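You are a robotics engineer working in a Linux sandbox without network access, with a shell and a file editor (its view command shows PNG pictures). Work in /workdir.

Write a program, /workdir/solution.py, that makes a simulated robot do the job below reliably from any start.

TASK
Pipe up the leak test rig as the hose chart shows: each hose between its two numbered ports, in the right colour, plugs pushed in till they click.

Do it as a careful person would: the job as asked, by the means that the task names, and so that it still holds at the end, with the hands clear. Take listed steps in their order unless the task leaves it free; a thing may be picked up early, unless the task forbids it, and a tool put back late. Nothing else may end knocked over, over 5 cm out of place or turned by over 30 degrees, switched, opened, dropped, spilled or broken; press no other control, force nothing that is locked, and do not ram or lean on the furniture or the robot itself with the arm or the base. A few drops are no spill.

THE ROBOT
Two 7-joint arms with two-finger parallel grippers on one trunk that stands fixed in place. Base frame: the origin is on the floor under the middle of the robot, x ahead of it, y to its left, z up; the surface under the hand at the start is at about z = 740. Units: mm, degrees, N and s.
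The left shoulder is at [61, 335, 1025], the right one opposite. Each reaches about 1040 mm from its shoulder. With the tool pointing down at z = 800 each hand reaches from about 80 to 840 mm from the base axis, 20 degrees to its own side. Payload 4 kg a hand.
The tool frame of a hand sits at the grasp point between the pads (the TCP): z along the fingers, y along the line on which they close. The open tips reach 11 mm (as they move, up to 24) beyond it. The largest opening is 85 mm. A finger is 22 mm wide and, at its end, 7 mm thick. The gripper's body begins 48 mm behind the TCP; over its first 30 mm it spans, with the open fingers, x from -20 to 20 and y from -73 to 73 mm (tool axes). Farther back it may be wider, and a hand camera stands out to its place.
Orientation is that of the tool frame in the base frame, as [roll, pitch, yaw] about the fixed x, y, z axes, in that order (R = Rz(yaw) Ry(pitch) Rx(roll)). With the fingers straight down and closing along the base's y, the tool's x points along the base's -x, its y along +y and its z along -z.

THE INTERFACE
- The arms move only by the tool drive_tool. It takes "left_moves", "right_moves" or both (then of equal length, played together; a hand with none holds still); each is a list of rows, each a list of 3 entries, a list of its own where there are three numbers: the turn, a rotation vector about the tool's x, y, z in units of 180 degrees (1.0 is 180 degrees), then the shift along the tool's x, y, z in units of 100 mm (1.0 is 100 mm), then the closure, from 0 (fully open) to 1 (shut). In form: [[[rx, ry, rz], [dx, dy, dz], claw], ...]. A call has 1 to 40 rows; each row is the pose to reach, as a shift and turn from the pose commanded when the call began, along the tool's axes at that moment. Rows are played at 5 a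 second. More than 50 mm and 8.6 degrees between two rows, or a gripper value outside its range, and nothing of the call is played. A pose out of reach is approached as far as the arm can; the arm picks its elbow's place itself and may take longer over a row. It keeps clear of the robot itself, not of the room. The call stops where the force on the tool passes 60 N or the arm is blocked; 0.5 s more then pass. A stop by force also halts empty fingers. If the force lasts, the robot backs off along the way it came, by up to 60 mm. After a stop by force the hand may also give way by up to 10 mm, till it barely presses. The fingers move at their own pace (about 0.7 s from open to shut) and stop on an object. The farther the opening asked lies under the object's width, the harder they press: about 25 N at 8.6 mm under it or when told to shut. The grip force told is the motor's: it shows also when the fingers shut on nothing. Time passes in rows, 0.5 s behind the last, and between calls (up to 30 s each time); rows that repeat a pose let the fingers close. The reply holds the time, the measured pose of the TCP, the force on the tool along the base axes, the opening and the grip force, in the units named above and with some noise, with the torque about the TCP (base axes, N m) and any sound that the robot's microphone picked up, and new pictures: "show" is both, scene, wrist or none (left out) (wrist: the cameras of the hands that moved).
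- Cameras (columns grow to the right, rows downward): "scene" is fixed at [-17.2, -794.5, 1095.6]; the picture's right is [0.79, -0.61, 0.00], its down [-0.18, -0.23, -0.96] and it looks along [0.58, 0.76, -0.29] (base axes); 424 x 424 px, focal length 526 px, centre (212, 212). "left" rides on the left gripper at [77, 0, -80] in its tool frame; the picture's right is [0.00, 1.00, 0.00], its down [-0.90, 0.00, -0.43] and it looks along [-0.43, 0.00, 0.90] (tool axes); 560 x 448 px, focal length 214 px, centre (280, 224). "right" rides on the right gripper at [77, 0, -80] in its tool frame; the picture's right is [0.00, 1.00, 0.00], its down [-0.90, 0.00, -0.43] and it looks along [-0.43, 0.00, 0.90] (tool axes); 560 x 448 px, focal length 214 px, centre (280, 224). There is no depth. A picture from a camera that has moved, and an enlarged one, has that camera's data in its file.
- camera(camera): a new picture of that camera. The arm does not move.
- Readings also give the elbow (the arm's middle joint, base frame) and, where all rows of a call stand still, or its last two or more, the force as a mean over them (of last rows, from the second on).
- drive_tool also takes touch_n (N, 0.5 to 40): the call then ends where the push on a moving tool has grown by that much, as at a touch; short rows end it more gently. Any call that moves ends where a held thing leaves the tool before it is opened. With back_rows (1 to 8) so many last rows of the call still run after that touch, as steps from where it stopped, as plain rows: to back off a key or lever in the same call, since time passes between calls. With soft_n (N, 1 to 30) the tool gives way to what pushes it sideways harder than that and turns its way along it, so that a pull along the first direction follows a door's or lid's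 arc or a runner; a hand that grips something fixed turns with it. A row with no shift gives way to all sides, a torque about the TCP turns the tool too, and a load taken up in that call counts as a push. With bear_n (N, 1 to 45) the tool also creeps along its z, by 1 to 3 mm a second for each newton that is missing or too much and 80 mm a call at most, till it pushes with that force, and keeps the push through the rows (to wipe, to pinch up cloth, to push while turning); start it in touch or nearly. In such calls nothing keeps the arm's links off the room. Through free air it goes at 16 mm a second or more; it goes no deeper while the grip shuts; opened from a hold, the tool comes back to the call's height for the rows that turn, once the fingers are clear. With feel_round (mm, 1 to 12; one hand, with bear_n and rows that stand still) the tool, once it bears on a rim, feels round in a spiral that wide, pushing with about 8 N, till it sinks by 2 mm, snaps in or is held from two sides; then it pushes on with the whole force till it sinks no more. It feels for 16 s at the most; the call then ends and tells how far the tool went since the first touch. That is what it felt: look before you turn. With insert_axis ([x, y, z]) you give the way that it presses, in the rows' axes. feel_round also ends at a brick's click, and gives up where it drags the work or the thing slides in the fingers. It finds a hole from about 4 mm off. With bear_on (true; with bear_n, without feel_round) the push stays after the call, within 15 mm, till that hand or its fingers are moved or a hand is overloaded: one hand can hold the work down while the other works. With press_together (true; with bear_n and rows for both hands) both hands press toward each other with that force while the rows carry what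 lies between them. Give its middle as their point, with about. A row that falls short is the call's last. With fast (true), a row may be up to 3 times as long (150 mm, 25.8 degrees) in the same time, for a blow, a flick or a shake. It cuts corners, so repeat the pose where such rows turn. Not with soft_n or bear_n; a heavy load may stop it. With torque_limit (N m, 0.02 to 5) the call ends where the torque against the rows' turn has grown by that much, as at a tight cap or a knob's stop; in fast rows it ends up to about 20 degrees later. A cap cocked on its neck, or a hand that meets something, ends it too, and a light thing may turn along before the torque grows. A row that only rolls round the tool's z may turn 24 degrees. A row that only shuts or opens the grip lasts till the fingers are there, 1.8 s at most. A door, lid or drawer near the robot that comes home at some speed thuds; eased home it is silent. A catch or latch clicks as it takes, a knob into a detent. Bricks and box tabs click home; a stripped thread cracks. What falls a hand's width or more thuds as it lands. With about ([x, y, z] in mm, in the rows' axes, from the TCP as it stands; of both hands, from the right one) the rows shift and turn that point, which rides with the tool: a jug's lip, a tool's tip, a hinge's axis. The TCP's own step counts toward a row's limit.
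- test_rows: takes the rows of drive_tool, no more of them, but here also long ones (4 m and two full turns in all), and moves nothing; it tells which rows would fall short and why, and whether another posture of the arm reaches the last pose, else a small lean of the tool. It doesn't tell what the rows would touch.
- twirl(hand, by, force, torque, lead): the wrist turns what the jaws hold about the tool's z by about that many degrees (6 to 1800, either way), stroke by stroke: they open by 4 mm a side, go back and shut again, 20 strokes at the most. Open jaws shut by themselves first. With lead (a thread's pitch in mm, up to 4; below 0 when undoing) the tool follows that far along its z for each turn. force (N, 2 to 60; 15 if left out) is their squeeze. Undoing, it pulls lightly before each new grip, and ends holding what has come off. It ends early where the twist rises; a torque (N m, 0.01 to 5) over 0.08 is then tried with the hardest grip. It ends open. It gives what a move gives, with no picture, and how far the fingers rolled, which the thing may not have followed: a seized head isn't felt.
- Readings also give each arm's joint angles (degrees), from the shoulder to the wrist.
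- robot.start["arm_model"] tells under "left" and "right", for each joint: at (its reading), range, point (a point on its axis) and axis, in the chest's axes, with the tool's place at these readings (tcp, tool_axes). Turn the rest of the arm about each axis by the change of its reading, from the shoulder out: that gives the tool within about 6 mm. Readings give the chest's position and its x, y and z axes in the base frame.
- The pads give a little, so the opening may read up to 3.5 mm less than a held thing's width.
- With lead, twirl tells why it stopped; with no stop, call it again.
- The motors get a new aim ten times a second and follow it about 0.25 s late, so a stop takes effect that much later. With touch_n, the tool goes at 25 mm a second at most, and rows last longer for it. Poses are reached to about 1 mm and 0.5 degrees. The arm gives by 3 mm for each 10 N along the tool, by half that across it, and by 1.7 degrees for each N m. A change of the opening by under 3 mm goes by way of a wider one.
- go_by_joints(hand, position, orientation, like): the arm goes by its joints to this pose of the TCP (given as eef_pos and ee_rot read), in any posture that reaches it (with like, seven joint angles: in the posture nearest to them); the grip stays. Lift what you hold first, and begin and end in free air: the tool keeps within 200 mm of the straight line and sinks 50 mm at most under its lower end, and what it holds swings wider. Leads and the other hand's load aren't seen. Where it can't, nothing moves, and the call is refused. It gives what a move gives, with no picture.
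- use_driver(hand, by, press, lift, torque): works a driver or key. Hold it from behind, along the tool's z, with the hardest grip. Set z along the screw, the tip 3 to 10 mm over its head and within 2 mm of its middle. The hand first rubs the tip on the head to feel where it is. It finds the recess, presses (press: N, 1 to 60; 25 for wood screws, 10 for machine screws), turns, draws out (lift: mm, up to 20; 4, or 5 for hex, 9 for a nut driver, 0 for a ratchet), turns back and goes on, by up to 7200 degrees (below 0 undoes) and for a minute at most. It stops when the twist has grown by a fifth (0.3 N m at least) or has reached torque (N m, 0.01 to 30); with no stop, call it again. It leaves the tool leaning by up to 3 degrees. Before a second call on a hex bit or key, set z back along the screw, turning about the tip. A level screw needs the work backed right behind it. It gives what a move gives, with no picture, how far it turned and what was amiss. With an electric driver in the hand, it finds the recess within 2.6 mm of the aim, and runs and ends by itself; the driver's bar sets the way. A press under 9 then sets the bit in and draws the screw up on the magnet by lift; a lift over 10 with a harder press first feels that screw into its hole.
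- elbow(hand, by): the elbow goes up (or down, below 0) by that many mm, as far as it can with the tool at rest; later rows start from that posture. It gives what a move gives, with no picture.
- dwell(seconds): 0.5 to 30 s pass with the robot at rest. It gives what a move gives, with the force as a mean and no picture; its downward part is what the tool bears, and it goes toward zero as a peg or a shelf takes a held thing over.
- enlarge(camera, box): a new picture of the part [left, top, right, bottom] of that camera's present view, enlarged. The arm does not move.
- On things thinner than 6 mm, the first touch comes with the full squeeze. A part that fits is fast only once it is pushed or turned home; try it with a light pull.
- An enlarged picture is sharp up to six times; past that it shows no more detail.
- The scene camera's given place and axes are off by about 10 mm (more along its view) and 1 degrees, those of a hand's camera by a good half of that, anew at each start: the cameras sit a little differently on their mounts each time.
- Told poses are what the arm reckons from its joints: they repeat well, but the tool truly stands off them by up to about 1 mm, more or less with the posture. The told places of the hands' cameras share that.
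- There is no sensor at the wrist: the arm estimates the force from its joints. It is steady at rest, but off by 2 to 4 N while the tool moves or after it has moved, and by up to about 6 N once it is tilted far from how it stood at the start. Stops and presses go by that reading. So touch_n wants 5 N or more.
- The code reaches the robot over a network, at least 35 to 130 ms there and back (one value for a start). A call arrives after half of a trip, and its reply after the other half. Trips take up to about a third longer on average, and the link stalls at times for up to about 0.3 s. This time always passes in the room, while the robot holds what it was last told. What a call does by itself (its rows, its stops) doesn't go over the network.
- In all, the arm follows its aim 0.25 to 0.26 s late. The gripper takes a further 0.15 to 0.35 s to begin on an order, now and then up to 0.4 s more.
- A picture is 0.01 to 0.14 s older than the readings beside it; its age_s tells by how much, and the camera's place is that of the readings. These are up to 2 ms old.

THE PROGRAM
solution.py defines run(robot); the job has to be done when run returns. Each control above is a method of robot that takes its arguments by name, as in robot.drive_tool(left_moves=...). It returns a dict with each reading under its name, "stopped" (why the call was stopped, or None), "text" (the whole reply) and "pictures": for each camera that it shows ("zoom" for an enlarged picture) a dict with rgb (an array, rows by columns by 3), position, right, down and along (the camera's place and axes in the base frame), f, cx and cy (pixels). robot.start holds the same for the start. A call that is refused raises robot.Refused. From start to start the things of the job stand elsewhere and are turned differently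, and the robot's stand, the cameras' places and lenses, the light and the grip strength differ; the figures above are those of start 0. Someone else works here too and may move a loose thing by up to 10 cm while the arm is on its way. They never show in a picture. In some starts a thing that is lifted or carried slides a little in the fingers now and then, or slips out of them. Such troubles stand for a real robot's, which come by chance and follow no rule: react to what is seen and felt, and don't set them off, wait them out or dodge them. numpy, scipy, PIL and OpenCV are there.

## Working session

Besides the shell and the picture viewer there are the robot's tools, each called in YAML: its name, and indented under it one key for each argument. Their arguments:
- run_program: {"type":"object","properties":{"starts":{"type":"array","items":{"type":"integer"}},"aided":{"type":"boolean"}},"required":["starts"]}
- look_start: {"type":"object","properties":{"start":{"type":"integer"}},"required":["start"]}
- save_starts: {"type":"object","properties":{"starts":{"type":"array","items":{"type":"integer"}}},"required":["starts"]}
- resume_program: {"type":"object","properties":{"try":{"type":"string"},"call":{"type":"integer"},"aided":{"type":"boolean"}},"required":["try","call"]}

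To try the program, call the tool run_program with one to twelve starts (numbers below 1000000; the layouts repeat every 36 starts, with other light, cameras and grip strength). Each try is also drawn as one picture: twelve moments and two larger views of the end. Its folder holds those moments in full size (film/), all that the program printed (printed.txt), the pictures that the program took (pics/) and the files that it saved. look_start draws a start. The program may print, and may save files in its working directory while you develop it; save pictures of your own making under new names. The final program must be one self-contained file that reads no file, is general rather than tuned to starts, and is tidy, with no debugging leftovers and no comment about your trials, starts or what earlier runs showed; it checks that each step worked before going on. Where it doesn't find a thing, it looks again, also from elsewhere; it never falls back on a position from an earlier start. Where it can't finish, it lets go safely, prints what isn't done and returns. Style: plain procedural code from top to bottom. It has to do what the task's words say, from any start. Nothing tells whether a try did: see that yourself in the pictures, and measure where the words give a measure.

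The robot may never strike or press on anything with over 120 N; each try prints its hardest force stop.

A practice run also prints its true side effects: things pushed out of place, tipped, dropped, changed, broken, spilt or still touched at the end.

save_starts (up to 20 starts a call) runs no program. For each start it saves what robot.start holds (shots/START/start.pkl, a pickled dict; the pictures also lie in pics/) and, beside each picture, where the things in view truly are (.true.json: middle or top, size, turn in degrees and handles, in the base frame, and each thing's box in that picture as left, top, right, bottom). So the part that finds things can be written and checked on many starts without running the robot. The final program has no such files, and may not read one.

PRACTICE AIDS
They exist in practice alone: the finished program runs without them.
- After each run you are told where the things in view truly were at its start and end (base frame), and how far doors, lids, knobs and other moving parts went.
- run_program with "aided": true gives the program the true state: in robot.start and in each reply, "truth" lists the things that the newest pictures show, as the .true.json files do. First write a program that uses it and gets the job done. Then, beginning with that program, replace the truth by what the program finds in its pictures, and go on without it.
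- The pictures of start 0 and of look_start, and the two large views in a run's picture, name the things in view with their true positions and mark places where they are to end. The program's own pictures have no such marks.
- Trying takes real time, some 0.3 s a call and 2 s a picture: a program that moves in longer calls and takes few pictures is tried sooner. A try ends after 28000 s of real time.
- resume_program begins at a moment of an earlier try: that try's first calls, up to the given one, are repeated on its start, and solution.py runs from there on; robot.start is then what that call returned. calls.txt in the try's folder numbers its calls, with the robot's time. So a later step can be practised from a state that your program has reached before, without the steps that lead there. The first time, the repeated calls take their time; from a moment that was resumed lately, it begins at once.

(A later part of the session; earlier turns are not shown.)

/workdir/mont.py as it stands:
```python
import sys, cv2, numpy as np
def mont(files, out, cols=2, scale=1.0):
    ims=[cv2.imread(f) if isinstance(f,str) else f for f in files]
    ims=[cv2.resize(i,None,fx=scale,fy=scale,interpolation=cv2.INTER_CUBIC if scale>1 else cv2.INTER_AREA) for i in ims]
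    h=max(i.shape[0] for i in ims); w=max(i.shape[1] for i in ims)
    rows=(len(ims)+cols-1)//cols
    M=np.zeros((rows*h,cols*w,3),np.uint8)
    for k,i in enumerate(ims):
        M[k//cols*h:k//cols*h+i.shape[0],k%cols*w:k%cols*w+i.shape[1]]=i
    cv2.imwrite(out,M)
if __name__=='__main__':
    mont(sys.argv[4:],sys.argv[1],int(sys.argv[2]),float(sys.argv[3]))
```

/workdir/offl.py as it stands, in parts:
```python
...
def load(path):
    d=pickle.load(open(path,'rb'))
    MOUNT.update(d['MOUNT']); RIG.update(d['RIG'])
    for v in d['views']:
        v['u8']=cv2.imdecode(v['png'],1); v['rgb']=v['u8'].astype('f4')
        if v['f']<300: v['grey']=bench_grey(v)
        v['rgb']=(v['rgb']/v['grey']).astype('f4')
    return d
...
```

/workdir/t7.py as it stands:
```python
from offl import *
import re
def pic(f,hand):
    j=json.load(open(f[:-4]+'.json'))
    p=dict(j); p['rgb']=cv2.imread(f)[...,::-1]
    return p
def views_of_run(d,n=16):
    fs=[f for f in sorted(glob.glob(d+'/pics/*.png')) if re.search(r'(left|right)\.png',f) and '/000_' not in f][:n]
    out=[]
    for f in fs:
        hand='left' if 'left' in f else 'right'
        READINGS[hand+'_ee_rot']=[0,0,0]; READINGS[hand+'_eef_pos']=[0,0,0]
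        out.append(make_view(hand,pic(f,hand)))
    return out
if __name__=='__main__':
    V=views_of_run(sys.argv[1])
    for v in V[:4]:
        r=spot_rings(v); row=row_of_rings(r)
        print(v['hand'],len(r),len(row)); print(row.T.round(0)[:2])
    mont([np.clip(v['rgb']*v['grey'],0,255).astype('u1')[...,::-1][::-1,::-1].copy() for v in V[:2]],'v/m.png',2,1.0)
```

run_program:
  starts: [126,139,121,136,112,141,116,122,129,108,117,134]

```text
start 126: the program ran to its end; ended at 1305 s after 1054 calls; force stops 0; side effects: none; picture: runs/025_start126/film.png
truly, at the start (base frame, mm): yellow hose middle [467.0, 407.0, 748.0]; yellow hose plug middle [556.0, 482.0, 749.0], turned -62.0 degrees; yellow hose plug middle [578.0, 430.0, 748.0], turned -64.0 degrees; yellow hose middle [468.0, 272.0, 744.0]; yellow hose plug middle [581.0, 280.0, 748.0], turned -98.0 degrees; yellow hose plug middle [575.0, 234.0, 748.0], turned -98.0 degrees; blue hose middle [437.0, 395.0, 747.0]; blue hose plug middle [548.0, 374.0, 749.0], turned -111.0 degrees; blue hose plug middle [535.0, 337.0, 748.0], turned -112.0 degrees; blue hose middle [476.0, 147.0, 744.0]; blue hose plug middle [589.0, 153.0, 748.0], turned -98.0 degrees; blue hose plug middle [582.0, 108.0, 748.0], turned -98.0 degrees; blue hose middle [529.0, -42.0, 744.0]; blue hose plug middle [641.0, -23.0, 748.0], turned -92.0 degrees; blue hose plug middle [639.0, -69.0, 748.0], turned -92.0 degrees; red hose middle [457.0, 50.0, 744.0]
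truly, at the end (base frame, mm): yellow hose middle [570.0, 388.0, 760.0]; yellow hose plug middle [680.0, 344.0, 770.0], turned 90.0 degrees; yellow hose plug middle [680.0, 433.0, 770.0], turned 90.0 degrees; yellow hose middle [569.0, 346.0, 759.0]; yellow hose plug middle [679.0, 391.0, 770.0], turned -90.0 degrees; yellow hose plug middle [680.0, 302.0, 770.0], turned -90.0 degrees; blue hose middle [570.0, 168.0, 760.0]; blue hose plug middle [680.0, 124.0, 770.0], turned 90.0 degrees; blue hose plug middle [680.0, 213.0, 770.0], turned 90.0 degrees; blue hose middle [577.0, 171.0, 756.0]; blue hose plug middle [680.0, 259.0, 770.0], turned -89.0 degrees; blue hose plug middle [680.0, 82.0, 770.0], turned -91.0 degrees; blue hose middle [572.0, 101.0, 762.0]; blue hose plug middle [680.0, 166.0, 770.0], turned -90.0 degrees; blue hose plug middle [680.0, 35.0, 770.0], turned -91.0 degrees; red hose middle [572.0, -120.0, 758.0]
All hoses are plugged in as the chart shows.

start 139: the program ran to its end; ended at 935 s after 708 calls; force stops 0; side effects: none; picture: runs/025_start139/film.png
truly, at the start (base frame, mm): yellow hose middle [580.0, 368.0, 744.0]; yellow hose plug middle [688.0, 404.0, 748.0], turned -83.0 degrees; yellow hose plug middle [693.0, 358.0, 748.0], turned -83.0 degrees; yellow hose middle [504.0, 235.0, 747.0]; yellow hose plug middle [618.0, 217.0, 748.0], turned -116.0 degrees; yellow hose plug middle [598.0, 176.0, 748.0], turned -116.0 degrees; blue hose middle [451.0, 313.0, 744.0]; blue hose plug middle [562.0, 295.0, 748.0], turned -109.0 degrees; blue hose plug middle [554.0, 277.0, 748.0], turned -97.0 degrees; blue hose middle [572.0, 197.0, 744.0]; blue hose plug middle [679.0, 159.0, 748.0], turned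 -121.0 degrees; blue hose plug middle [655.0, 120.0, 748.0], turned -121.0 degrees; blue hose middle [463.0, -28.0, 744.0]; blue hose plug middle [574.0, -2.0, 748.0], turned -89.0 degrees; blue hose plug middle [575.0, -49.0, 748.0], turned -89.0 degrees; red hose middle [577.0, -55.0, 746.0]
truly, at the end (base frame, mm): yellow hose middle [620.0, 339.0, 757.0]; yellow hose plug middle [730.0, 383.0, 770.0], turned -90.0 degrees; yellow hose plug middle [730.0, 294.0, 770.0], turned -91.0 degrees; yellow hose middle [620.0, 289.0, 761.0]; yellow hose plug middle [730.0, 341.0, 770.0], turned -90.0 degrees; yellow hose plug middle [730.0, 252.0, 770.0], turned -90.0 degrees; blue hose middle [620.0, 118.0, 758.0]; blue hose plug middle [730.0, 163.0, 770.0], turned -90.0 degrees; blue hose plug middle [730.0, 74.0, 770.0], turned -90.0 degrees; blue hose middle [622.0, 51.0, 762.0]; blue hose plug middle [730.0, 116.0, 770.0], turned -90.0 degrees; blue hose plug middle [730.0, -15.0, 770.0], turned -91.0 degrees; blue hose middle [627.0, 121.0, 756.0]; blue hose plug middle [730.0, 209.0, 770.0], turned -89.0 degrees; blue hose plug middle [730.0, 32.0, 770.0], turned -91.0 degrees; red hose middle [623.0, -211.0, 760.0]
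All hoses are plugged in as the chart shows.

start 121: the program ran to its end; ended at 1001 s after 812 calls; force stops 0; side effects: none; picture: runs/025_start121/film.png
truly, at the start (base frame, mm): yellow hose middle [472.0, 426.0, 744.0]; yellow hose plug middle [584.0, 410.0, 748.0], turned -110.0 degrees; yellow hose plug middle [569.0, 367.0, 748.0], turned -110.0 degrees; yellow hose middle [507.0, 215.0, 744.0]; yellow hose plug middle [620.0, 227.0, 748.0], turned -95.0 degrees; yellow hose plug middle [616.0, 181.0, 748.0], turned -95.0 degrees; blue hose middle [528.0, 333.0, 744.0]; blue hose plug middle [641.0, 341.0, 748.0], turned -98.0 degrees; blue hose plug middle [635.0, 295.0, 748.0], turned -98.0 degrees; blue hose middle [451.0, 93.0, 748.0]; blue hose plug middle [559.0, 127.0, 749.0], turned -85.0 degrees; blue hose plug middle [565.0, 80.0, 749.0], turned -85.0 degrees; blue hose middle [514.0, -77.0, 744.0]; blue hose plug middle [625.0, -52.0, 748.0], turned -89.0 degrees; blue hose plug middle [626.0, -98.0, 748.0], turned -89.0 degrees; red hose middle [530.0, 78.0, 744.0]
truly, at the end (base frame, mm): yellow hose middle [570.0, 339.0, 757.0]; yellow hose plug middle [680.0, 382.0, 770.0], turned -90.0 degrees; yellow hose plug middle [680.0, 294.0, 770.0], turned -90.0 degrees; yellow hose middle [570.0, 296.0, 759.0]; yellow hose plug middle [680.0, 340.0, 770.0], turned -90.0 degrees; yellow hose plug middle [680.0, 252.0, 770.0], turned -90.0 degrees; blue hose middle [577.0, 121.0, 756.0]; blue hose plug middle [680.0, 209.0, 770.0], turned -89.0 degrees; blue hose plug middle [680.0, 32.0, 770.0], turned -91.0 degrees; blue hose middle [570.0, 117.0, 761.0]; blue hose plug middle [680.0, 74.0, 770.0], turned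 90.0 degrees; blue hose plug middle [680.0, 162.0, 770.0], turned 91.0 degrees; blue hose middle [572.0, 51.0, 763.0]; blue hose plug middle [680.0, 115.0, 770.0], turned -90.0 degrees; blue hose plug middle [680.0, -15.0, 770.0], turned -91.0 degrees; red hose middle [572.0, -214.0, 760.0]
All hoses are plugged in as the chart shows.

start 136: the program ran to its end; ended at 917 s after 725 calls; force stops 0; side effects: none; picture: runs/025_start136/film.png
truly, at the start (base frame, mm): yellow hose middle [491.0, 400.0, 748.0]; yellow hose plug middle [464.0, 511.0, 748.0], turned 3.0 degrees; yellow hose plug middle [498.0, 511.0, 748.0], turned 8.0 degrees; yellow hose middle [493.0, 284.0, 744.0]; yellow hose plug middle [606.0, 273.0, 748.0], turned -107.0 degrees; yellow hose plug middle [593.0, 229.0, 748.0], turned -107.0 degrees; blue hose middle [504.0, 343.0, 746.0]; blue hose plug middle [614.0, 372.0, 748.0], turned -88.0 degrees; blue hose plug middle [616.0, 321.0, 748.0], turned -89.0 degrees; blue hose middle [516.0, 165.0, 744.0]; blue hose plug middle [630.0, 162.0, 748.0], turned -103.0 degrees; blue hose plug middle [619.0, 118.0, 748.0], turned -103.0 degrees; blue hose middle [434.0, -13.0, 744.0]; blue hose plug middle [550.0, -4.0, 754.0], turned -97.0 degrees; blue hose plug middle [534.0, -72.0, 748.0], turned -108.0 degrees; red hose middle [523.0, 18.0, 746.0]
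truly, at the end (base frame, mm): yellow hose middle [570.0, 389.0, 756.0]; yellow hose plug middle [680.0, 433.0, 770.0], turned -91.0 degrees; yellow hose plug middle [680.0, 344.0, 770.0], turned -90.0 degrees; yellow hose middle [570.0, 346.0, 758.0]; yellow hose plug middle [680.0, 390.0, 770.0], turned -90.0 degrees; yellow hose plug middle [680.0, 302.0, 770.0], turned -90.0 degrees; blue hose middle [570.0, 168.0, 758.0]; blue hose plug middle [680.0, 212.0, 770.0], turned -90.0 degrees; blue hose plug middle [680.0, 124.0, 770.0], turned -90.0 degrees; blue hose middle [577.0, 170.0, 756.0]; blue hose plug middle [680.0, 259.0, 770.0], turned -89.0 degrees; blue hose plug middle [680.0, 82.0, 770.0], turned -91.0 degrees; blue hose middle [572.0, 100.0, 760.0]; blue hose plug middle [680.0, 165.0, 770.0], turned -90.0 degrees; blue hose plug middle [680.0, 35.0, 770.0], turned -90.0 degrees; red hose middle [572.0, -120.0, 758.0]
All hoses are plugged in as the chart shows.

start 112: the program ran to its end; ended at 857 s after 676 calls; force stops 0; side effects: none; picture: runs/025_start112/film.png
truly, at the start (base frame, mm): yellow hose middle [516.0, 349.0, 747.0]; yellow hose plug middle [568.0, 454.0, 748.0], turned -39.0 degrees; yellow hose plug middle [614.0, 408.0, 748.0], turned -46.0 degrees; yellow hose middle [482.0, 262.0, 744.0]; yellow hose plug middle [593.0, 290.0, 748.0], turned -87.0 degrees; yellow hose plug middle [595.0, 244.0, 748.0], turned -87.0 degrees; blue hose middle [502.0, 289.0, 748.0]; blue hose plug middle [600.0, 339.0, 748.0], turned 123.0 degrees; blue hose plug middle [606.0, 311.0, 751.0], turned 94.0 degrees; blue hose middle [511.0, 163.0, 744.0]; blue hose plug middle [625.0, 157.0, 748.0], turned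 -105.0 degrees; blue hose plug middle [613.0, 112.0, 748.0], turned -105.0 degrees; blue hose middle [473.0, -80.0, 744.0]; blue hose plug middle [569.0, -18.0, 748.0], turned -69.0 degrees; blue hose plug middle [585.0, -61.0, 748.0], turned -69.0 degrees; red hose middle [512.0, 44.0, 744.0]
truly, at the end (base frame, mm): yellow hose middle [570.0, 388.0, 756.0]; yellow hose plug middle [680.0, 433.0, 770.0], turned -90.0 degrees; yellow hose plug middle [680.0, 344.0, 770.0], turned -90.0 degrees; yellow hose middle [570.0, 347.0, 759.0]; yellow hose plug middle [680.0, 391.0, 770.0], turned -90.0 degrees; yellow hose plug middle [680.0, 302.0, 770.0], turned -90.0 degrees; blue hose middle [570.0, 168.0, 759.0]; blue hose plug middle [680.0, 213.0, 770.0], turned -90.0 degrees; blue hose plug middle [680.0, 124.0, 770.0], turned -90.0 degrees; blue hose middle [577.0, 171.0, 756.0]; blue hose plug middle [680.0, 259.0, 770.0], turned -89.0 degrees; blue hose plug middle [680.0, 82.0, 770.0], turned -92.0 degrees; blue hose middle [572.0, 101.0, 761.0]; blue hose plug middle [680.0, 166.0, 770.0], turned -90.0 degrees; blue hose plug middle [680.0, 35.0, 770.0], turned -90.0 degrees; red hose middle [572.0, -164.0, 760.0]
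All hoses are plugged in as the chart shows.

start 141: the program ran to its end; ended at 891 s after 704 calls; force stops 0; side effects: none; picture: runs/025_start141/film.png
truly, at the start (base frame, mm): yellow hose middle [391.0, 307.0, 744.0]; yellow hose plug middle [503.0, 326.0, 748.0], turned -92.0 degrees; yellow hose plug middle [502.0, 280.0, 748.0], turned -92.0 degrees; yellow hose middle [398.0, 133.0, 748.0]; yellow hose plug middle [505.0, 118.0, 750.0], turned 91.0 degrees; yellow hose plug middle [501.0, 93.0, 748.0], turned 61.0 degrees; blue hose middle [417.0, 218.0, 744.0]; blue hose plug middle [530.0, 229.0, 748.0], turned -96.0 degrees; blue hose plug middle [525.0, 183.0, 748.0], turned -96.0 degrees; blue hose middle [398.0, 24.0, 744.0]; blue hose plug middle [506.0, 6.0, 748.0], turned -112.0 degrees; blue hose plug middle [504.0, -14.0, 748.0], turned -100.0 degrees; blue hose middle [386.0, -249.0, 746.0]; blue hose plug middle [486.0, -188.0, 748.0], turned -70.0 degrees; blue hose plug middle [500.0, -245.0, 749.0], turned -76.0 degrees; red hose middle [415.0, -133.0, 744.0]
truly, at the end (base frame, mm): yellow hose middle [470.0, 238.0, 757.0]; yellow hose plug middle [580.0, 283.0, 770.0], turned -90.0 degrees; yellow hose plug middle [580.0, 194.0, 770.0], turned -90.0 degrees; yellow hose middle [470.0, 196.0, 763.0]; yellow hose plug middle [580.0, 152.0, 770.0], turned 90.0 degrees; yellow hose plug middle [580.0, 241.0, 770.0], turned 90.0 degrees; blue hose middle [470.0, 18.0, 759.0]; blue hose plug middle [580.0, 63.0, 770.0], turned -90.0 degrees; blue hose plug middle [580.0, -26.0, 770.0], turned -90.0 degrees; blue hose middle [477.0, 21.0, 756.0]; blue hose plug middle [580.0, 109.0, 770.0], turned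 -88.0 degrees; blue hose plug middle [580.0, -68.0, 770.0], turned -91.0 degrees; blue hose middle [472.0, -49.0, 762.0]; blue hose plug middle [580.0, 16.0, 770.0], turned -90.0 degrees; blue hose plug middle [580.0, -115.0, 770.0], turned -91.0 degrees; red hose middle [472.0, -314.0, 761.0]
All hoses are plugged in as the chart shows.

start 116: the program ran to its end; ended at 849 s after 672 calls; force stops 0; side effects: none; picture: runs/025_start116/film.png
truly, at the start (base frame, mm): yellow hose middle [572.0, 372.0, 744.0]; yellow hose plug middle [669.0, 435.0, 748.0], turned -69.0 degrees; yellow hose plug middle [689.0, 374.0, 748.0], turned -76.0 degrees; yellow hose middle [509.0, 209.0, 744.0]; yellow hose plug middle [623.0, 218.0, 748.0], turned -97.0 degrees; yellow hose plug middle [617.0, 173.0, 748.0], turned -97.0 degrees; blue hose middle [528.0, 344.0, 746.0]; blue hose plug middle [639.0, 385.0, 748.0], turned -82.0 degrees; blue hose plug middle [640.0, 301.0, 748.0], turned -98.0 degrees; blue hose middle [535.0, 122.0, 744.0]; blue hose plug middle [648.0, 114.0, 748.0], turned -106.0 degrees; blue hose plug middle [635.0, 69.0, 748.0], turned -106.0 degrees; blue hose middle [487.0, -82.0, 746.0]; blue hose plug middle [572.0, -150.0, 749.0], turned -136.0 degrees; blue hose plug middle [587.0, -126.0, 748.0], turned -107.0 degrees; red hose middle [598.0, -22.0, 744.0]
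truly, at the end (base frame, mm): yellow hose middle [620.0, 338.0, 757.0]; yellow hose plug middle [730.0, 382.0, 770.0], turned -90.0 degrees; yellow hose plug middle [730.0, 294.0, 770.0], turned -90.0 degrees; yellow hose middle [620.0, 296.0, 759.0]; yellow hose plug middle [730.0, 340.0, 770.0], turned -90.0 degrees; yellow hose plug middle [730.0, 252.0, 770.0], turned -90.0 degrees; blue hose middle [620.0, 118.0, 759.0]; blue hose plug middle [730.0, 162.0, 770.0], turned -90.0 degrees; blue hose plug middle [730.0, 73.0, 770.0], turned -90.0 degrees; blue hose middle [627.0, 121.0, 756.0]; blue hose plug middle [730.0, 209.0, 770.0], turned -89.0 degrees; blue hose plug middle [730.0, 32.0, 770.0], turned -91.0 degrees; blue hose middle [622.0, 50.0, 761.0]; blue hose plug middle [730.0, 115.0, 770.0], turned -90.0 degrees; blue hose plug middle [730.0, -15.0, 770.0], turned -91.0 degrees; red hose middle [622.0, -214.0, 760.0]
All hoses are plugged in as the chart shows.

start 122: the program ran to its end; ended at 764 s after 858 calls; force stops 1, the hardest at 73 N; side effects: none; picture: runs/025_start122/film.png
truly, at the start (base frame, mm): yellow hose middle [426.0, 361.0, 744.0]; yellow hose plug middle [538.0, 343.0, 748.0], turned -111.0 degrees; yellow hose plug middle [522.0, 300.0, 748.0], turned -111.0 degrees; yellow hose middle [382.0, 115.0, 747.0]; yellow hose plug middle [496.0, 115.0, 748.0], turned -102.0 degrees; yellow hose plug middle [488.0, 74.0, 748.0], turned -100.0 degrees; blue hose middle [369.0, 174.0, 746.0]; blue hose plug middle [474.0, 221.0, 748.0], turned -77.0 degrees; blue hose plug middle [479.0, 184.0, 749.0], turned -71.0 degrees; blue hose middle [389.0, 21.0, 744.0]; blue hose plug middle [502.0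, 22.0, 748.0], turned -101.0 degrees; blue hose plug middle [493.0, -23.0, 748.0], turned -101.0 degrees; blue hose middle [336.0, -223.0, 744.0]; blue hose plug middle [433.0, -164.0, 748.0], turned -70.0 degrees; blue hose plug middle [449.0, -207.0, 748.0], turned -70.0 degrees; red hose middle [372.0, -88.0, 744.0]
truly, at the end (base frame, mm): yellow hose middle [442.0, 264.0, 753.0]; yellow hose plug middle [563.0, 275.0, 749.0], turned -97.0 degrees; yellow hose plug middle [524.0, 174.0, 749.0], turned -122.0 degrees; yellow hose middle [382.0, 115.0, 746.0]; yellow hose plug middle [496.0, 115.0, 748.0], turned -102.0 degrees; yellow hose plug middle [488.0, 74.0, 748.0], turned -100.0 degrees; blue hose middle [370.0, 170.0, 746.0]; blue hose plug middle [475.0, 222.0, 748.0], turned -77.0 degrees; blue hose plug middle [485.0, 150.0, 749.0], turned -88.0 degrees; blue hose middle [389.0, 21.0, 744.0]; blue hose plug middle [502.0, 22.0, 748.0], turned -101.0 degrees; blue hose plug middle [493.0, -23.0, 748.0], turned -101.0 degrees; blue hose middle [373.0, -174.0, 746.0]; blue hose plug middle [478.0, -230.0, 748.0], turned 74.0 degrees; blue hose plug middle [487.0, -144.0, 749.0], turned 91.0 degrees; red hose middle [372.0, -88.0, 744.0]
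Not done: no hose is made between ports 1 and 3 (yellow), 2 and 4 (yellow), 5 and 9 (blue), 6 and 8 (blue), 7 and 10 (blue), 11 and 14 (red), 12 and 15 (red), 13 and 16 (red)

start 129: the program ran to its end; ended at 984 s after 773 calls; force stops 0; side effects: none; picture: runs/025_start129/film.png
truly, at the start (base frame, mm): yellow hose middle [430.0, 350.0, 744.0]; yellow hose plug middle [540.0, 377.0, 748.0], turned -88.0 degrees; yellow hose plug middle [542.0, 331.0, 748.0], turned -88.0 degrees; yellow hose middle [530.0, 127.0, 763.0]; yellow hose plug middle [616.0, 199.0, 750.0], turned -140.0 degrees; yellow hose plug middle [636.0, 155.0, 747.0], turned -20.0 degrees; blue hose middle [517.0, 236.0, 744.0]; blue hose plug middle [623.0, 278.0, 748.0], turned -80.0 degrees; blue hose plug middle [631.0, 233.0, 748.0], turned -80.0 degrees; blue hose middle [506.0, 105.0, 748.0]; blue hose plug middle [594.0, 37.0, 748.0], turned -137.0 degrees; blue hose plug middle [582.0, 24.0, 748.0], turned -126.0 degrees; blue hose middle [484.0, -150.0, 744.0]; blue hose plug middle [596.0, -132.0, 748.0], turned -92.0 degrees; blue hose plug middle [594.0, -178.0, 748.0], turned -92.0 degrees; red hose middle [466.0, -41.0, 744.0]
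truly, at the end (base frame, mm): yellow hose middle [570.0, 288.0, 756.0]; yellow hose plug middle [680.0, 332.0, 770.0], turned -89.0 degrees; yellow hose plug middle [680.0, 244.0, 770.0], turned -91.0 degrees; yellow hose middle [570.0, 246.0, 759.0]; yellow hose plug middle [680.0, 291.0, 770.0], turned -90.0 degrees; yellow hose plug middle [680.0, 201.0, 770.0], turned -90.0 degrees; blue hose middle [577.0, 71.0, 756.0]; blue hose plug middle [680.0, 159.0, 770.0], turned -89.0 degrees; blue hose plug middle [680.0, -18.0, 770.0], turned -91.0 degrees; blue hose middle [570.0, 68.0, 759.0]; blue hose plug middle [680.0, 112.0, 770.0], turned -90.0 degrees; blue hose plug middle [680.0, 24.0, 770.0], turned -90.0 degrees; blue hose middle [572.0, 1.0, 762.0]; blue hose plug middle [680.0, 65.0, 770.0], turned -90.0 degrees; blue hose plug middle [680.0, -65.0, 770.0], turned -91.0 degrees; red hose middle [572.0, -220.0, 758.0]
All hoses are plugged in as the chart shows.

start 108: the program ran to its end; ended at 865 s after 648 calls; force stops 0; side effects: none; picture: runs/025_start108/film.png
truly, at the start (base frame, mm): yellow hose middle [440.0, 382.0, 744.0]; yellow hose plug middle [546.0, 341.0, 748.0], turned -123.0 degrees; yellow hose plug middle [521.0, 302.0, 748.0], turned -123.0 degrees; yellow hose middle [321.0, 102.0, 746.0]; yellow hose plug middle [436.0, 103.0, 749.0], turned -100.0 degrees; yellow hose plug middle [422.0, 50.0, 749.0], turned -105.0 degrees; blue hose middle [411.0, 194.0, 744.0]; blue hose plug middle [520.0, 225.0, 748.0], turned -86.0 degrees; blue hose plug middle [524.0, 179.0, 748.0], turned -86.0 degrees; blue hose middle [418.0, 66.0, 744.0]; blue hose plug middle [525.0, 30.0, 748.0], turned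 -121.0 degrees; blue hose plug middle [503.0, -10.0, 748.0], turned -120.0 degrees; blue hose middle [400.0, -171.0, 744.0]; blue hose plug middle [514.0, -157.0, 748.0], turned -94.0 degrees; blue hose plug middle [509.0, -202.0, 748.0], turned -94.0 degrees; red hose middle [437.0, -87.0, 744.0]
truly, at the end (base frame, mm): yellow hose middle [470.0, 238.0, 757.0]; yellow hose plug middle [580.0, 283.0, 770.0], turned -90.0 degrees; yellow hose plug middle [580.0, 194.0, 770.0], turned -90.0 degrees; yellow hose middle [470.0, 197.0, 759.0]; yellow hose plug middle [580.0, 241.0, 770.0], turned -91.0 degrees; yellow hose plug middle [580.0, 152.0, 770.0], turned -90.0 degrees; blue hose middle [472.0, -49.0, 762.0]; blue hose plug middle [580.0, 16.0, 770.0], turned -90.0 degrees; blue hose plug middle [580.0, -115.0, 770.0], turned -90.0 degrees; blue hose middle [477.0, 21.0, 756.0]; blue hose plug middle [580.0, 109.0, 770.0], turned -88.0 degrees; blue hose plug middle [580.0, -68.0, 770.0], turned -91.0 degrees; blue hose middle [470.0, 18.0, 759.0]; blue hose plug middle [580.0, 63.0, 770.0], turned -90.0 degrees; blue hose plug middle [580.0, -26.0, 770.0], turned -90.0 degrees; red hose middle [472.0, -314.0, 761.0]
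All hoses are plugged in as the chart shows.

start 117: the program ran to its end; ended at 901 s after 696 calls; force stops 0; side effects: none; picture: runs/025_start117/film.png
truly, at the start (base frame, mm): yellow hose middle [549.0, 366.0, 746.0]; yellow hose plug middle [644.0, 427.0, 748.0], turned -69.0 degrees; yellow hose plug middle [660.0, 390.0, 748.0], turned -67.0 degrees; yellow hose middle [581.0, 212.0, 744.0]; yellow hose plug middle [691.0, 240.0, 748.0], turned -88.0 degrees; yellow hose plug middle [693.0, 194.0, 748.0], turned -88.0 degrees; blue hose middle [478.0, 314.0, 745.0]; blue hose plug middle [595.0, 325.0, 749.0], turned -98.0 degrees; blue hose plug middle [578.0, 252.0, 748.0], turned -109.0 degrees; blue hose middle [521.0, 138.0, 744.0]; blue hose plug middle [634.0, 133.0, 748.0], turned -104.0 degrees; blue hose plug middle [623.0, 89.0, 748.0], turned -104.0 degrees; blue hose middle [462.0, -89.0, 744.0]; blue hose plug middle [568.0, -48.0, 748.0], turned -81.0 degrees; blue hose plug middle [576.0, -93.0, 748.0], turned -81.0 degrees; red hose middle [539.0, -8.0, 744.0]
truly, at the end (base frame, mm): yellow hose middle [620.0, 338.0, 756.0]; yellow hose plug middle [730.0, 382.0, 770.0], turned -90.0 degrees; yellow hose plug middle [730.0, 293.0, 770.0], turned -90.0 degrees; yellow hose middle [620.0, 296.0, 759.0]; yellow hose plug middle [730.0, 340.0, 770.0], turned -90.0 degrees; yellow hose plug middle [730.0, 252.0, 770.0], turned -90.0 degrees; blue hose middle [622.0, 51.0, 762.0]; blue hose plug middle [730.0, 115.0, 770.0], turned -90.0 degrees; blue hose plug middle [730.0, -15.0, 770.0], turned -91.0 degrees; blue hose middle [627.0, 121.0, 756.0]; blue hose plug middle [730.0, 209.0, 770.0],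 turned -89.0 degrees; blue hose plug middle [730.0, 32.0, 770.0], turned -91.0 degrees; blue hose middle [620.0, 118.0, 759.0]; blue hose plug middle [730.0, 162.0, 770.0], turned -90.0 degrees; blue hose plug middle [730.0, 74.0, 770.0], turned -90.0 degrees; red hose middle [622.0, -214.0, 761.0]
All hoses are plugged in as the chart shows.

start 134: the program ran to its end; ended at 903 s after 735 calls; force stops 0; side effects: none; picture: runs/025_start134/film.png
truly, at the start (base frame, mm): yellow hose middle [533.0, 491.0, 744.0]; yellow hose plug middle [639.0, 449.0, 748.0], turned -123.0 degrees; yellow hose plug middle [614.0, 411.0, 748.0], turned -123.0 degrees; yellow hose middle [469.0, 191.0, 744.0]; yellow hose plug middle [582.0, 201.0, 748.0], turned -96.0 degrees; yellow hose plug middle [577.0, 156.0, 748.0], turned -96.0 degrees; blue hose middle [507.0, 269.0, 744.0]; blue hose plug middle [618.0, 295.0, 748.0], turned -89.0 degrees; blue hose plug middle [619.0, 249.0, 748.0], turned -89.0 degrees; blue hose middle [577.0, 75.0, 744.0]; blue hose plug middle [666.0, 145.0, 748.0], turned -63.0 degrees; blue hose plug middle [688.0, 104.0, 748.0], turned -64.0 degrees; blue hose middle [510.0, -123.0, 744.0]; blue hose plug middle [618.0, -105.0, 748.0], turned -93.0 degrees; blue hose plug middle [624.0, -127.0, 748.0], turned -83.0 degrees; red hose middle [480.0, 18.0, 748.0]
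truly, at the end (base frame, mm): yellow hose middle [620.0, 338.0, 756.0]; yellow hose plug middle [730.0, 383.0, 770.0], turned -90.0 degrees; yellow hose plug middle [730.0, 294.0, 770.0], turned -90.0 degrees; yellow hose middle [620.0, 297.0, 758.0]; yellow hose plug middle [730.0, 341.0, 770.0], turned -90.0 degrees; yellow hose plug middle [730.0, 252.0, 770.0], turned -90.0 degrees; blue hose middle [620.0, 118.0, 758.0]; blue hose plug middle [730.0, 163.0, 770.0], turned -90.0 degrees; blue hose plug middle [730.0, 74.0, 770.0], turned -90.0 degrees; blue hose middle [627.0, 121.0, 756.0]; blue hose plug middle [730.0, 209.0, 770.0], turned -89.0 degrees; blue hose plug middle [730.0, 32.0, 770.0], turned -91.0 degrees; blue hose middle [622.0, 52.0, 761.0]; blue hose plug middle [730.0, 116.0, 770.0], turned -90.0 degrees; blue hose plug middle [730.0, -15.0, 769.0], turned -91.0 degrees; red hose middle [623.0, -214.0, 763.0]
All hoses are plugged in as the chart shows.
```

```bash
cd /workdir; grep -v "^\[[0-9]*\]       " runs/025_start122/say.txt | cut -c1-420 | head -60
```

```text
[33]   UNWIND left [93.0, 15.0, 56.0, 112.0, -14.0, 60.0, 149.0] -> [10.0, 17.0, -47.0, 109.0, 14.0, 60.0, 117.0] True []
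[45]   UNWIND right [78.0, 18.0, 115.0, 127.0, 162.0, -62.0, 31.0] -> [-73.0, 59.0, -121.0, 124.0, 48.0, 94.0, 103.0] True []
[55] 001_scene plugs 2 seated [] real 124 cpu 9
[73] 002_scene plugs 4 seated [] real 159 cpu 13
[84]   UNWIND left [175.0, -42.0, 91.0, 107.0, 43.0, 76.0, 83.0] -> [26.0, 18.0, -33.0, 104.0, 12.0, 61.0, 116.0] True []
[94] 003_scene plugs 2 seated [] real 203 cpu 17
[94] LAY_OUT r(120,-413,-3 y-42 p1 1.03/0.58) []
[102]   NOT THERE 004_hover
[102]   grip right [ 152. -384.    1.] i4 yaw -42 tilt 0 open 20 room 10.4 price 0.6 -> False 20.3
[102]   CARRY FAILED 20.3 []
[116] 005_scene plugs 5 seated [] real 254 cpu 20
[132] 006_scene plugs 4 seated [] real 285 cpu 24
[142]   UNWIND left [-109.0, -13.0, -148.0, 109.0, -8.0, 60.0, 145.0] -> [8.0, 17.0, -49.0, 109.0, 15.0, 60.0, 117.0] True []
[152] 007_scene plugs 4 seated [] real 319 cpu 27
[152] LAY_OUT b(156,-160,5 y19 p1 1.07/0.62) []
[163]   grip right [ 198. -172.    7.] i4 yaw 19 tilt 0 open 20 room 10.7 price 0.1 -> True 5.5
[175]   to [ 159. -136.   33.]
[188] 008_scene plugs 3 seated [] real 384 cpu 32
[202] 009_scene plugs 3 seated [] real 414 cpu 35
[218] 010_scene plugs 4 seated [] real 444 cpu 38
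[218] LAY_OUT b(119,-114,2 y28 p5 1.17/0.45) []
[231]   UNWIND left [106.0, -20.0, 80.0, 121.0, 21.0, 64.0, 143.0] -> [-28.0, 2.0, -40.0, 118.0, 2.0, 60.0, 168.0] True []
[239]   grip right [ 157. -133.    6.] i4 yaw 28 tilt 0 open 20 room 10.0 price 0.1 -> True 5.1
[251]   to [159. -96.  35.]
[266] 011_scene plugs 4 seated [] real 520 cpu 42
[281] 012_scene plugs 4 seated [] real 545 cpu 45
[297] 013_scene plugs 3 seated [] real 569 cpu 49
[297] LAY_OUT b(116,-97,3 y0 p4 1.08/0.50) []
[309]   UNWIND left [-151.0, -1.0, -156.0, 118.0, -1.0, 60.0, 176.0] -> [-33.0, 2.0, -44.0, 118.0, 2.0, 60.0, 168.0] True []
[312]   NOT THERE 014_hover
[312]   grip right [160. -97.   3.] i4 yaw 0 tilt 0 open 20 room 10.8 price 0.1 -> False 19.9
[312]   CARRY FAILED 19.9 []
[326] 015_scene plugs 4 seated [] real 606 cpu 52
[342] 016_scene plugs 5 seated [] real 631 cpu 56
[356] 017_scene plugs 5 seated [] real 658 cpu 60
[356] LAY_OUT b(114,-97,3 y-1 p7 1.13/0.48) []
[364]   NOT THERE 018_hover
[364]   grip right [177. -98.   4.] i8 yaw -1 tilt 0 open 20 room 15.6 price 1.1 -> False 19.6
[364]   CARRY FAILED 19.6 []
[377] 019_scene plugs 6 seated [] real 688 cpu 63
[391] 020_scene plugs 5 seated [] real 711 cpu 67
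[404] 021_scene plugs 5 seated [] real 743 cpu 70
[404] PARK b(114,-95,7 y-0 p2 1.12/0.49) b(121,232,10 y18 p0 1.08/0.53)
[404]   -> park False
[404] LAY_OUT b(114,-95,7 y-0 p2 1.12/0.49) b(121,232,10 y18 p0 1.08/0.53) []
[404]   -> lay_out False
[404] PARK b(114,-95,7 y-0 p2 1.12/0.49) b(121,232,10 y18 p0 1.08/0.53)
[404]   -> park False
[404] LAY_OUT b(114,-95,7 y-0 p2 1.12/0.49) b(121,232,10 y18 p0 1.08/0.53) []
[404]   -> lay_out False
[404] PLUG_IN y(62,392,13 y-21 p0 1.20/0.93) -> 1
[418]   grip left [ 64. 393.  13.] iNone yaw -21 tilt 15 open 26 room 3.6 price 0.8 -> True 14.1
[430]   022_held shift [ 1.7 -2.1 -5.8] turn [-2.2  2.3] sup 0.81 w 14.1
[434]   push S 1.0 F-3 
[448] 023_scene plugs 7 seated [] real 815 cpu 74
[462] 024_scene plugs 6 seated [] real 837 cpu 77
[474] 025_scene plugs 6 seated [1] real 866 cpu 81
[474] LAY_OUT y(18,332,30 y0 p5 0.88/0.83) []
[487]   grip left [ 62. 331.  30.] i4 yaw -5 tilt 0 open 20 room 10.5 price 0.1 -> True 5.1
[489]   short {'left': ([81.0, 244.0, 329.0], [5.5, 90.7, -237.0], 4.5, [0.4, -0.3, 3.0])} ['heard: pop', 'stops so far: 1, the hardest at 73 N', 'stopped in row 6 (left hand): the force on the tool passed its limit at 73 N (the readings are from after the stop); the commanded pose is now the mea']
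```

View /workdir/runs/025_start122/film.png

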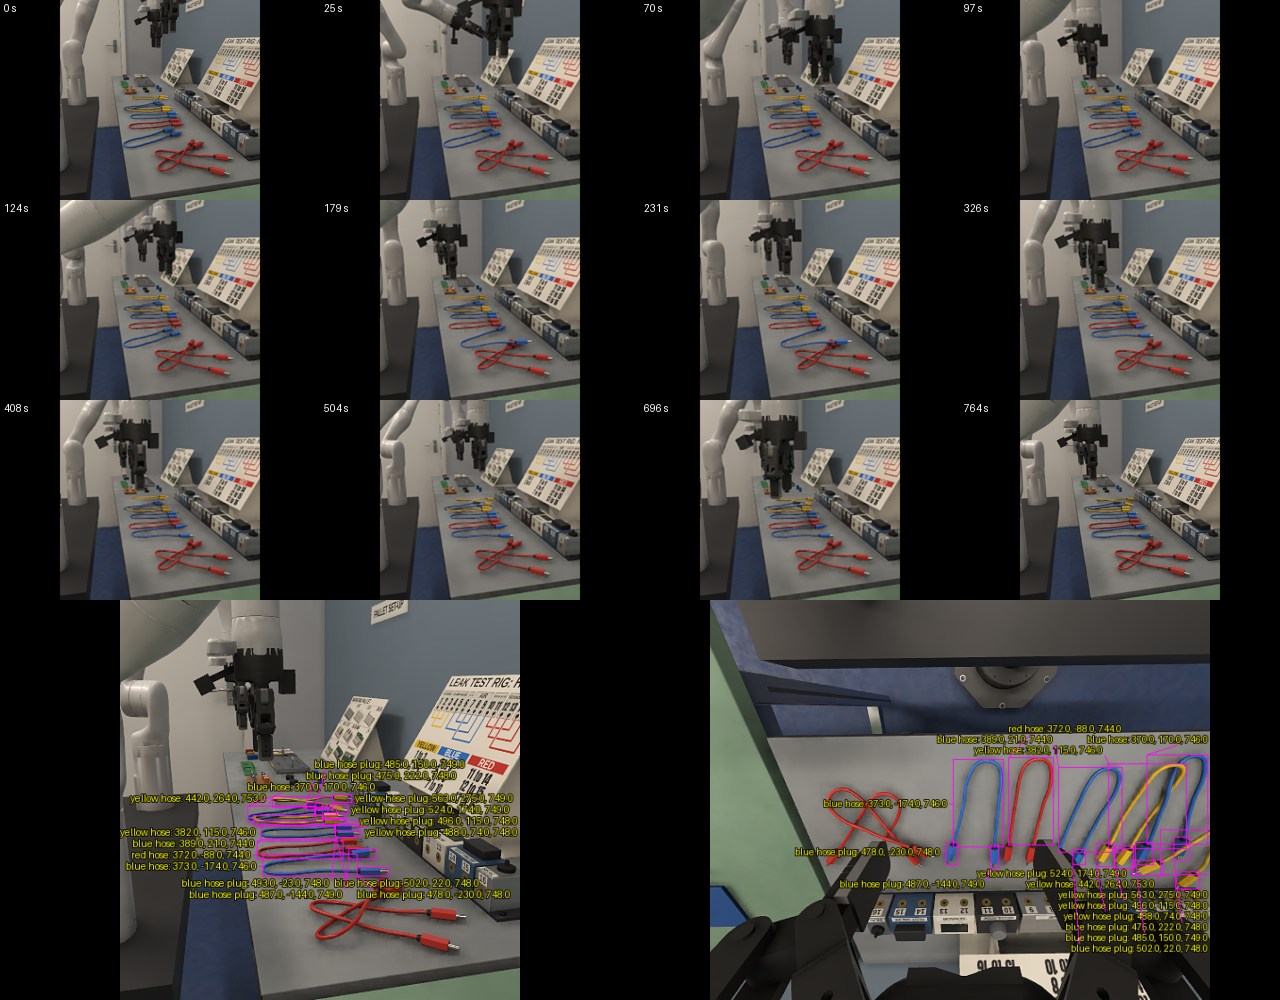

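```bash
cd /workdir; python3 - <<'E'
import pickle,glob,numpy as np
np.set_printoptions(precision=2,suppress=True,linewidth=200)
for f in sorted(glob.glob('runs/025_start*/001_*scene.pkl')):
    d=pickle.load(open(f,'rb'))
    print(f.split('/')[1], d['MOUNT']['left'], d['MOUNT']['right'], d['RIG']['middle'][:2], d['RIG']['ports'][0,2].round(1), d['RIG']['left'][0].round(4))
d=pickle.load(open('runs/025_start122/001_scene.pkl','rb'))
print(np.diff(d['RIG']['ports'][:,1]))
for v in d['views']: print(v['hand'], v['grey'], v['tool'][0], v['f'])
E
ls runs/025_start122/pics | head -40 | tr '\n' ' '; cat t9.py; cat tv.py
```

```text
025_start108 [ 1.18  4.68 -3.17  0.18  1.03  0.06] [-2.18 -5.46 -6.22 -0.02  0.41 -0.04] [593.16 -48.97] 770.8 0.0008
025_start112 [ 0.16  1.02  7.87 -0.21 -0.41 -0.04] [-5.18  2.35  4.88  0.14 -0.44 -0.25] [693.7 102.9] 771.0 -0.0026
025_start116 [-5.11 -0.71  3.03  0.09  0.29 -0.11] [-1.46  3.46  6.38 -0.28 -0.3   0.37] [741.77  52.06] 770.9 0.0009
025_start117 [-1.56  1.92 11.28 -0.24 -0.06  0.13] [ 1.12 -0.84  1.75 -0.21 -0.42  0.51] [742.85  51.56] 770.3 -0.0005
025_start121 [ 4.01 -3.97  4.76 -0.17 -0.14 -0.29] [ 1.99  1.44 11.02  0.13  0.3  -0.13] [693.55  51.62] 770.9 0.0011
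025_start122 [-8.21 -1.91  6.64  0.49  0.62  0.16] [ 9.68 -1.91  5.89  0.86 -1.78  0.38] [594.41 -48.82] 767.9 -0.0045
025_start126 [ 0.75  3.13 -2.04  0.59  0.17 -0.15] [-0.    0.7   3.36 -0.06  0.39  0.15] [692.52 101.36] 770.8 0.0006
025_start129 [-2.42 -0.49 -4.23  0.3  -0.21 -0.09] [ 3.24 -3.28 21.26  0.58  0.43 -0.22] [692.84   2.05] 771.1 -0.0003
025_start134 [-1.36 -3.06 -0.99  0.52 -0.36 -0.18] [-2.39 -0.85  2.88  0.28  0.22 -0.11] [742.99  51.78] 770.6 -0.0011
025_start136 [ 4.1   2.79 -8.45 -0.23 -0.44 -0.01] [-6.    0.46  0.66  0.44  0.13  0.16] [693.46 101.02] 770.4 0.0001
025_start139 [ -1.09   1.8  -19.77   0.45  -0.26  -0.49] [ -2.53  -4.26 -10.53  -0.15   0.31   0.09] [743.55  51.13] 770.3 -0.0011
025_start141 [-1.18 -0.13 11.97  0.23 -0.59 -0.35] [-1.35  0.92 14.7   0.58 -0.06 -0.29] [592.63 -48.  ] 770.5 -0.0005
[-42.73 -47.68 -42.53 -42.44 -47.35 -47.25 -42.08 -42.18 -46.6  -41.07 -46.06 -41.87 -47.53 -43.05 -49.08]
left [141.5 142.5 138.5] [293.8  70.3 965. ] 214.2
right [132.5 130.5 123.5] [ 296.6 -400.   965. ] 214.2
left [132.5 132.5 129.5] [404.1  69.9 974.8] 214.2
right [133.5 130.5 123.5] [ 406.2 -399.5  975.2] 214.2
left [117.5 117.5 114.5] [518.8  71.4 924.7] 214.2
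right [131.5 129.5 121.5] [ 521.5 -399.   925.5] 214.2
left [130.5 130.5 127.5] [517.8 299.8 925.5] 214.2
right [137.5 135.5 128.5] [ 518.9 -169.7  924.8] 214.2
left [130.5 130.5 127.5] [402.8 301.1 976. ] 214.2
right [152.5 149.5 142.5] [ 405.4 -169.9  974.8] 214.2
left [131.5 132.5 129.5] [292.7 299.5 964.8] 214.2
right [146.5 144.5 137.5] [ 295.1 -170.1  965.5] 214.2
000_left.json 000_left.png 000_right.json 000_right.png 000_scene.json 000_scene.png 002_left.json 002_left.png 003_right.json 003_right.png 005_left.json 005_left.png 006_right.json 006_right.png 009_left.json 009_left.png 010_right.json 010_right.png 012_left.json 012_left.png 013_right.json 013_right.png 015_left.json 015_left.png 016_right.json 016_right.png 019_left.json 019_left.png 020_right.json 020_right.png 022_left.json 022_left.png 023_right.json 023_right.png 025_left.json 025_left.png 026_right.json 026_right.png 029_left.json 029_left.png from t7 import *
for d in sys.argv[1:]:
    RIG.clear(); MOUNT.update({h:np.zeros(6) for h in HANDS})
    V=views_of_run(d); t=time.time()
    rows=[row_of_rings(spot_rings(v)) for v in V[:2]]
    p=row_in(V,rows)
    old=pickle.load(open(sorted(glob.glob(d+'/*_scene.pkl'))[0],'rb'))
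    print(d[5:],[len(r) for r in rows],len(p),'x %.1f z %.1f span %.1f ptp %.1f'%(p[:,0].mean(),p[:,2].mean(),p[0,1]-p[-1,1],np.ptp(np.diff(p[:,1]))),'rough',((rows[0][0]+rows[1][-1])/2-p.mean(0)).round(),'vs old',np.abs(p-old['RIG']['ports']).max().round(1) if len(p)==16 else None,MOUNT['left'].round(1),MOUNT['right'].round(1),'%.0fs'%(time.time()-t),flush=True)
"""tv.py cols run/start:n:left[:half] ... -> v/m.png  top views with traces"""
from offl import *
def topview(f,left,half=170,k=1.25,trace=True,back=(-15,430)):
    d=load(f); sc=d['scene']
    c=on_bench(200,left,0)
    vs=[v for v in d['views'] if camera_pose(v)[0][2]>1020] or d['views']
    v=min(vs,key=lambda v:np.linalg.norm((camera_pose(v)[0]-c)[:2]))
    b,l=np.mgrid[back[0]:back[1]:1/k,left+half:left-half:-1/k]
    im=sample(v['rgb'],project(v,on_bench(b[...,None],l[...,None],6)))
    im=np.clip(im[...,::-1]*125,0,255).astype('u1').copy()
    def px(p):
        q=meet_plane(v,project(v,p),(TABLE+6)*UP,UP); B,L,_=bench_place(q); return (int(16*k*(left+half-L)),int(16*k*(B-back[0])))
    if trace:
      for h in sc['hoses']:
        for a in h['points'][::2]:
            col=cv2.applyColorMap(np.uint8([[np.clip((a[2]-740)*5+90,0,255)]]),cv2.COLORMAP_JET)[0,0].tolist()
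            cv2.circle(im,px(a),14,(255,255,255) if abs(a[2]-743)<5 else (0,0,0) if a[2]<740 else (0,255,0),-1,cv2.LINE_AA,4)
      for p in sc['plugs']:
        cv2.line(im,px(plug_points(p,-16)),px(plug_points(p,30)),(255,255,255),1,cv2.LINE_AA,4)
    cv2.putText(im,f.split('/')[1][4:]+' '+f.split('/')[2][:3],(3,im.shape[0]-6),0,0.5,(255,255,255),1)
    return im
if __name__=='__main__':
    ims=[]
    for a in sys.argv[2:]:
        r,s,n,left,*rest=a.split(':')
        for m in n.split(','):
            ims.append(topview(f'runs/{int(r):03d}_start{s}/{int(m):03d}_scene.pkl',float(left),*map(float,rest)))
    mont(ims,'v/m.png',int(sys.argv[1]),1.0)
```

```bash
cd /workdir; cat t7.py; cat offl.py | head -38; cat runs/025_start122/pics/002_left.json; head -32 runs/025_start122/calls.txt | tr '\n' ';'
```

```text
from offl import *
import re
def pic(f,hand):
    j=json.load(open(f[:-4]+'.json'))
    p=dict(j); p['rgb']=cv2.imread(f)[...,::-1]
    return p
def views_of_run(d,n=16):
    fs=[f for f in sorted(glob.glob(d+'/pics/*.png')) if re.search(r'(left|right)\.png',f) and '/000_' not in f][:n]
    out=[]
    for f in fs:
        hand='left' if 'left' in f else 'right'
        READINGS[hand+'_ee_rot']=[0,0,0]; READINGS[hand+'_eef_pos']=[0,0,0]
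        out.append(make_view(hand,pic(f,hand)))
    return out
if __name__=='__main__':
    V=views_of_run(sys.argv[1])
    for v in V[:4]:
        r=spot_rings(v); row=row_of_rings(r)
        print(v['hand'],len(r),len(row)); print(row.T.round(0)[:2])
    mont([np.clip(v['rgb']*v['grey'],0,255).astype('u1')[...,::-1][::-1,::-1].copy() for v in V[:2]],'v/m.png',2,1.0)
import pickle,glob,time,json,sys,numpy as np
np.set_printoptions(linewidth=200,suppress=True,precision=2)
from mont import mont
for _f in sorted(glob.glob('/workdir/src/*.py')): exec(compile(open(_f).read(),_f,'exec'))
def load(path):
    d=pickle.load(open(path,'rb'))
    MOUNT.update(d['MOUNT']); RIG.update(d['RIG'])
    for v in d['views']:
        v['u8']=cv2.imdecode(v['png'],1); v['rgb']=v['u8'].astype('f4')
        if v['f']<300: v['grey']=bench_grey(v)
        v['rgb']=(v['rgb']/v['grey']).astype('f4')
    return d
def bgr(v): return v['u8'][...,::-1].copy()
def rot(im): return cv2.rotate(im,cv2.ROTATE_180)
S8=(2,4,8,14,19,21,24,26,29,32)
def crop_fit(v,p,half=30,size=200,up=UP,reach=1.5):
    c=project(v,p['middle']); place,cam=camera_pose(v); sc=v['f']/((p['middle']-place)@cam[:,2]); k=size/(2*half*sc)
    M=np.array([[-k,0,size/2+k*c[0]],[0,-k,size/2+k*c[1]]])
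    im=cv2.warpAffine(bgr(v),M,(size,size),flags=cv2.INTER_CUBIC)
    ax=plug_axes(p['nose'],up); pts,_=outline_of(v,p,ax)
    for q in project(v,p['middle']+pts@ax.T): cv2.circle(im,tuple(((M@[*q,1])*16).astype(int)),16,(255,255,255),-1,cv2.LINE_AA,4)
    for q in edge_sightings(v,p,ax,reach)[3]: cv2.circle(im,tuple(((M@[*q,1])*16).astype(int)),16,(0,255,0),-1,cv2.LINE_AA,4)
    return im
def draw_scene(plugs,hoses,V=None,k=1.6):
    W,H=int(1040*k),int(440*k)
    if V is None: im=np.zeros((H,W,3),'u1')
    else: im=cv2.resize(rot((np.stack([V[c][...,:8].max(2) for c in ('blue','yellow','red')],-1)*130).astype('u1')),(W,H))
    c0=grid_corner()
    def px(p): return (int(16*k*(1039-(p[1]-c0[1]))),int(16*k*(439-(p[0]-c0[0]))))
    for h in hoses:
        for a,b in zip(h['points'],h['points'][1:]):
            col=cv2.applyColorMap(np.uint8([[np.clip((a[2]-740)*4+70,0,255)]]),cv2.COLORMAP_JET)[0,0].tolist()
            cv2.line(im,px(a),px(b),col,1,cv2.LINE_AA,4)
        q=px(h['points'][len(h['points'])//2]); cv2.putText(im,f"{h['margin']:.0f}",(q[0]//16-20,q[1]//16+18),0,0.5,(255,255,255),1)
    for p in plugs:
        ax=plug_axes(p['nose']); pts=p['middle']+np.array([[-16,-7,0],[16,-7,0],[30,0,0],[16,7,0],[-16,7,0]])@ax.T
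        cv2.polylines(im,[np.array([px(q) for q in pts])],True,(255,255,255),1,cv2.LINE_AA,4)
    return im
{"position": [360.8, 160.1, 956.6], "right": [-0.0016, 1.0, -0.0012], "down": [0.4478, 0.0019, 0.8941], "along": [0.8941, 0.0009, -0.4478], "f": 214.2, "cx": 280.0, "cy": 224.0, "age_s": 0.12}1 2.7 s drive_tool;2 2.7 s camera;3 2.8 s camera;4 4.5 s drive_tool;5 4.5 s camera;6 4.6 s camera;7 5.8 s drive_tool;8 5.9 s camera;9 6.0 s camera;10 7.8 s drive_tool;11 8.0 s camera;12 8.1 s camera;13 9.5 s drive_tool;14 9.6 s camera;15 9.6 s camera;16 12.0 s drive_tool;17 12.1 s camera;18 12.1 s camera;19 14.6 s drive_tool;20 14.6 s camera;21 14.7 s camera;22 16.1 s drive_tool;23 16.1 s camera;24 16.2 s camera;25 17.9 s drive_tool;26 18.0 s camera;27 18.0 s camera;28 24.9 s drive_tool;29 24.9 s camera;30 25.0 s enlarge;31 27.8 s drive_tool;32 33.1 s go_by_joints;
```

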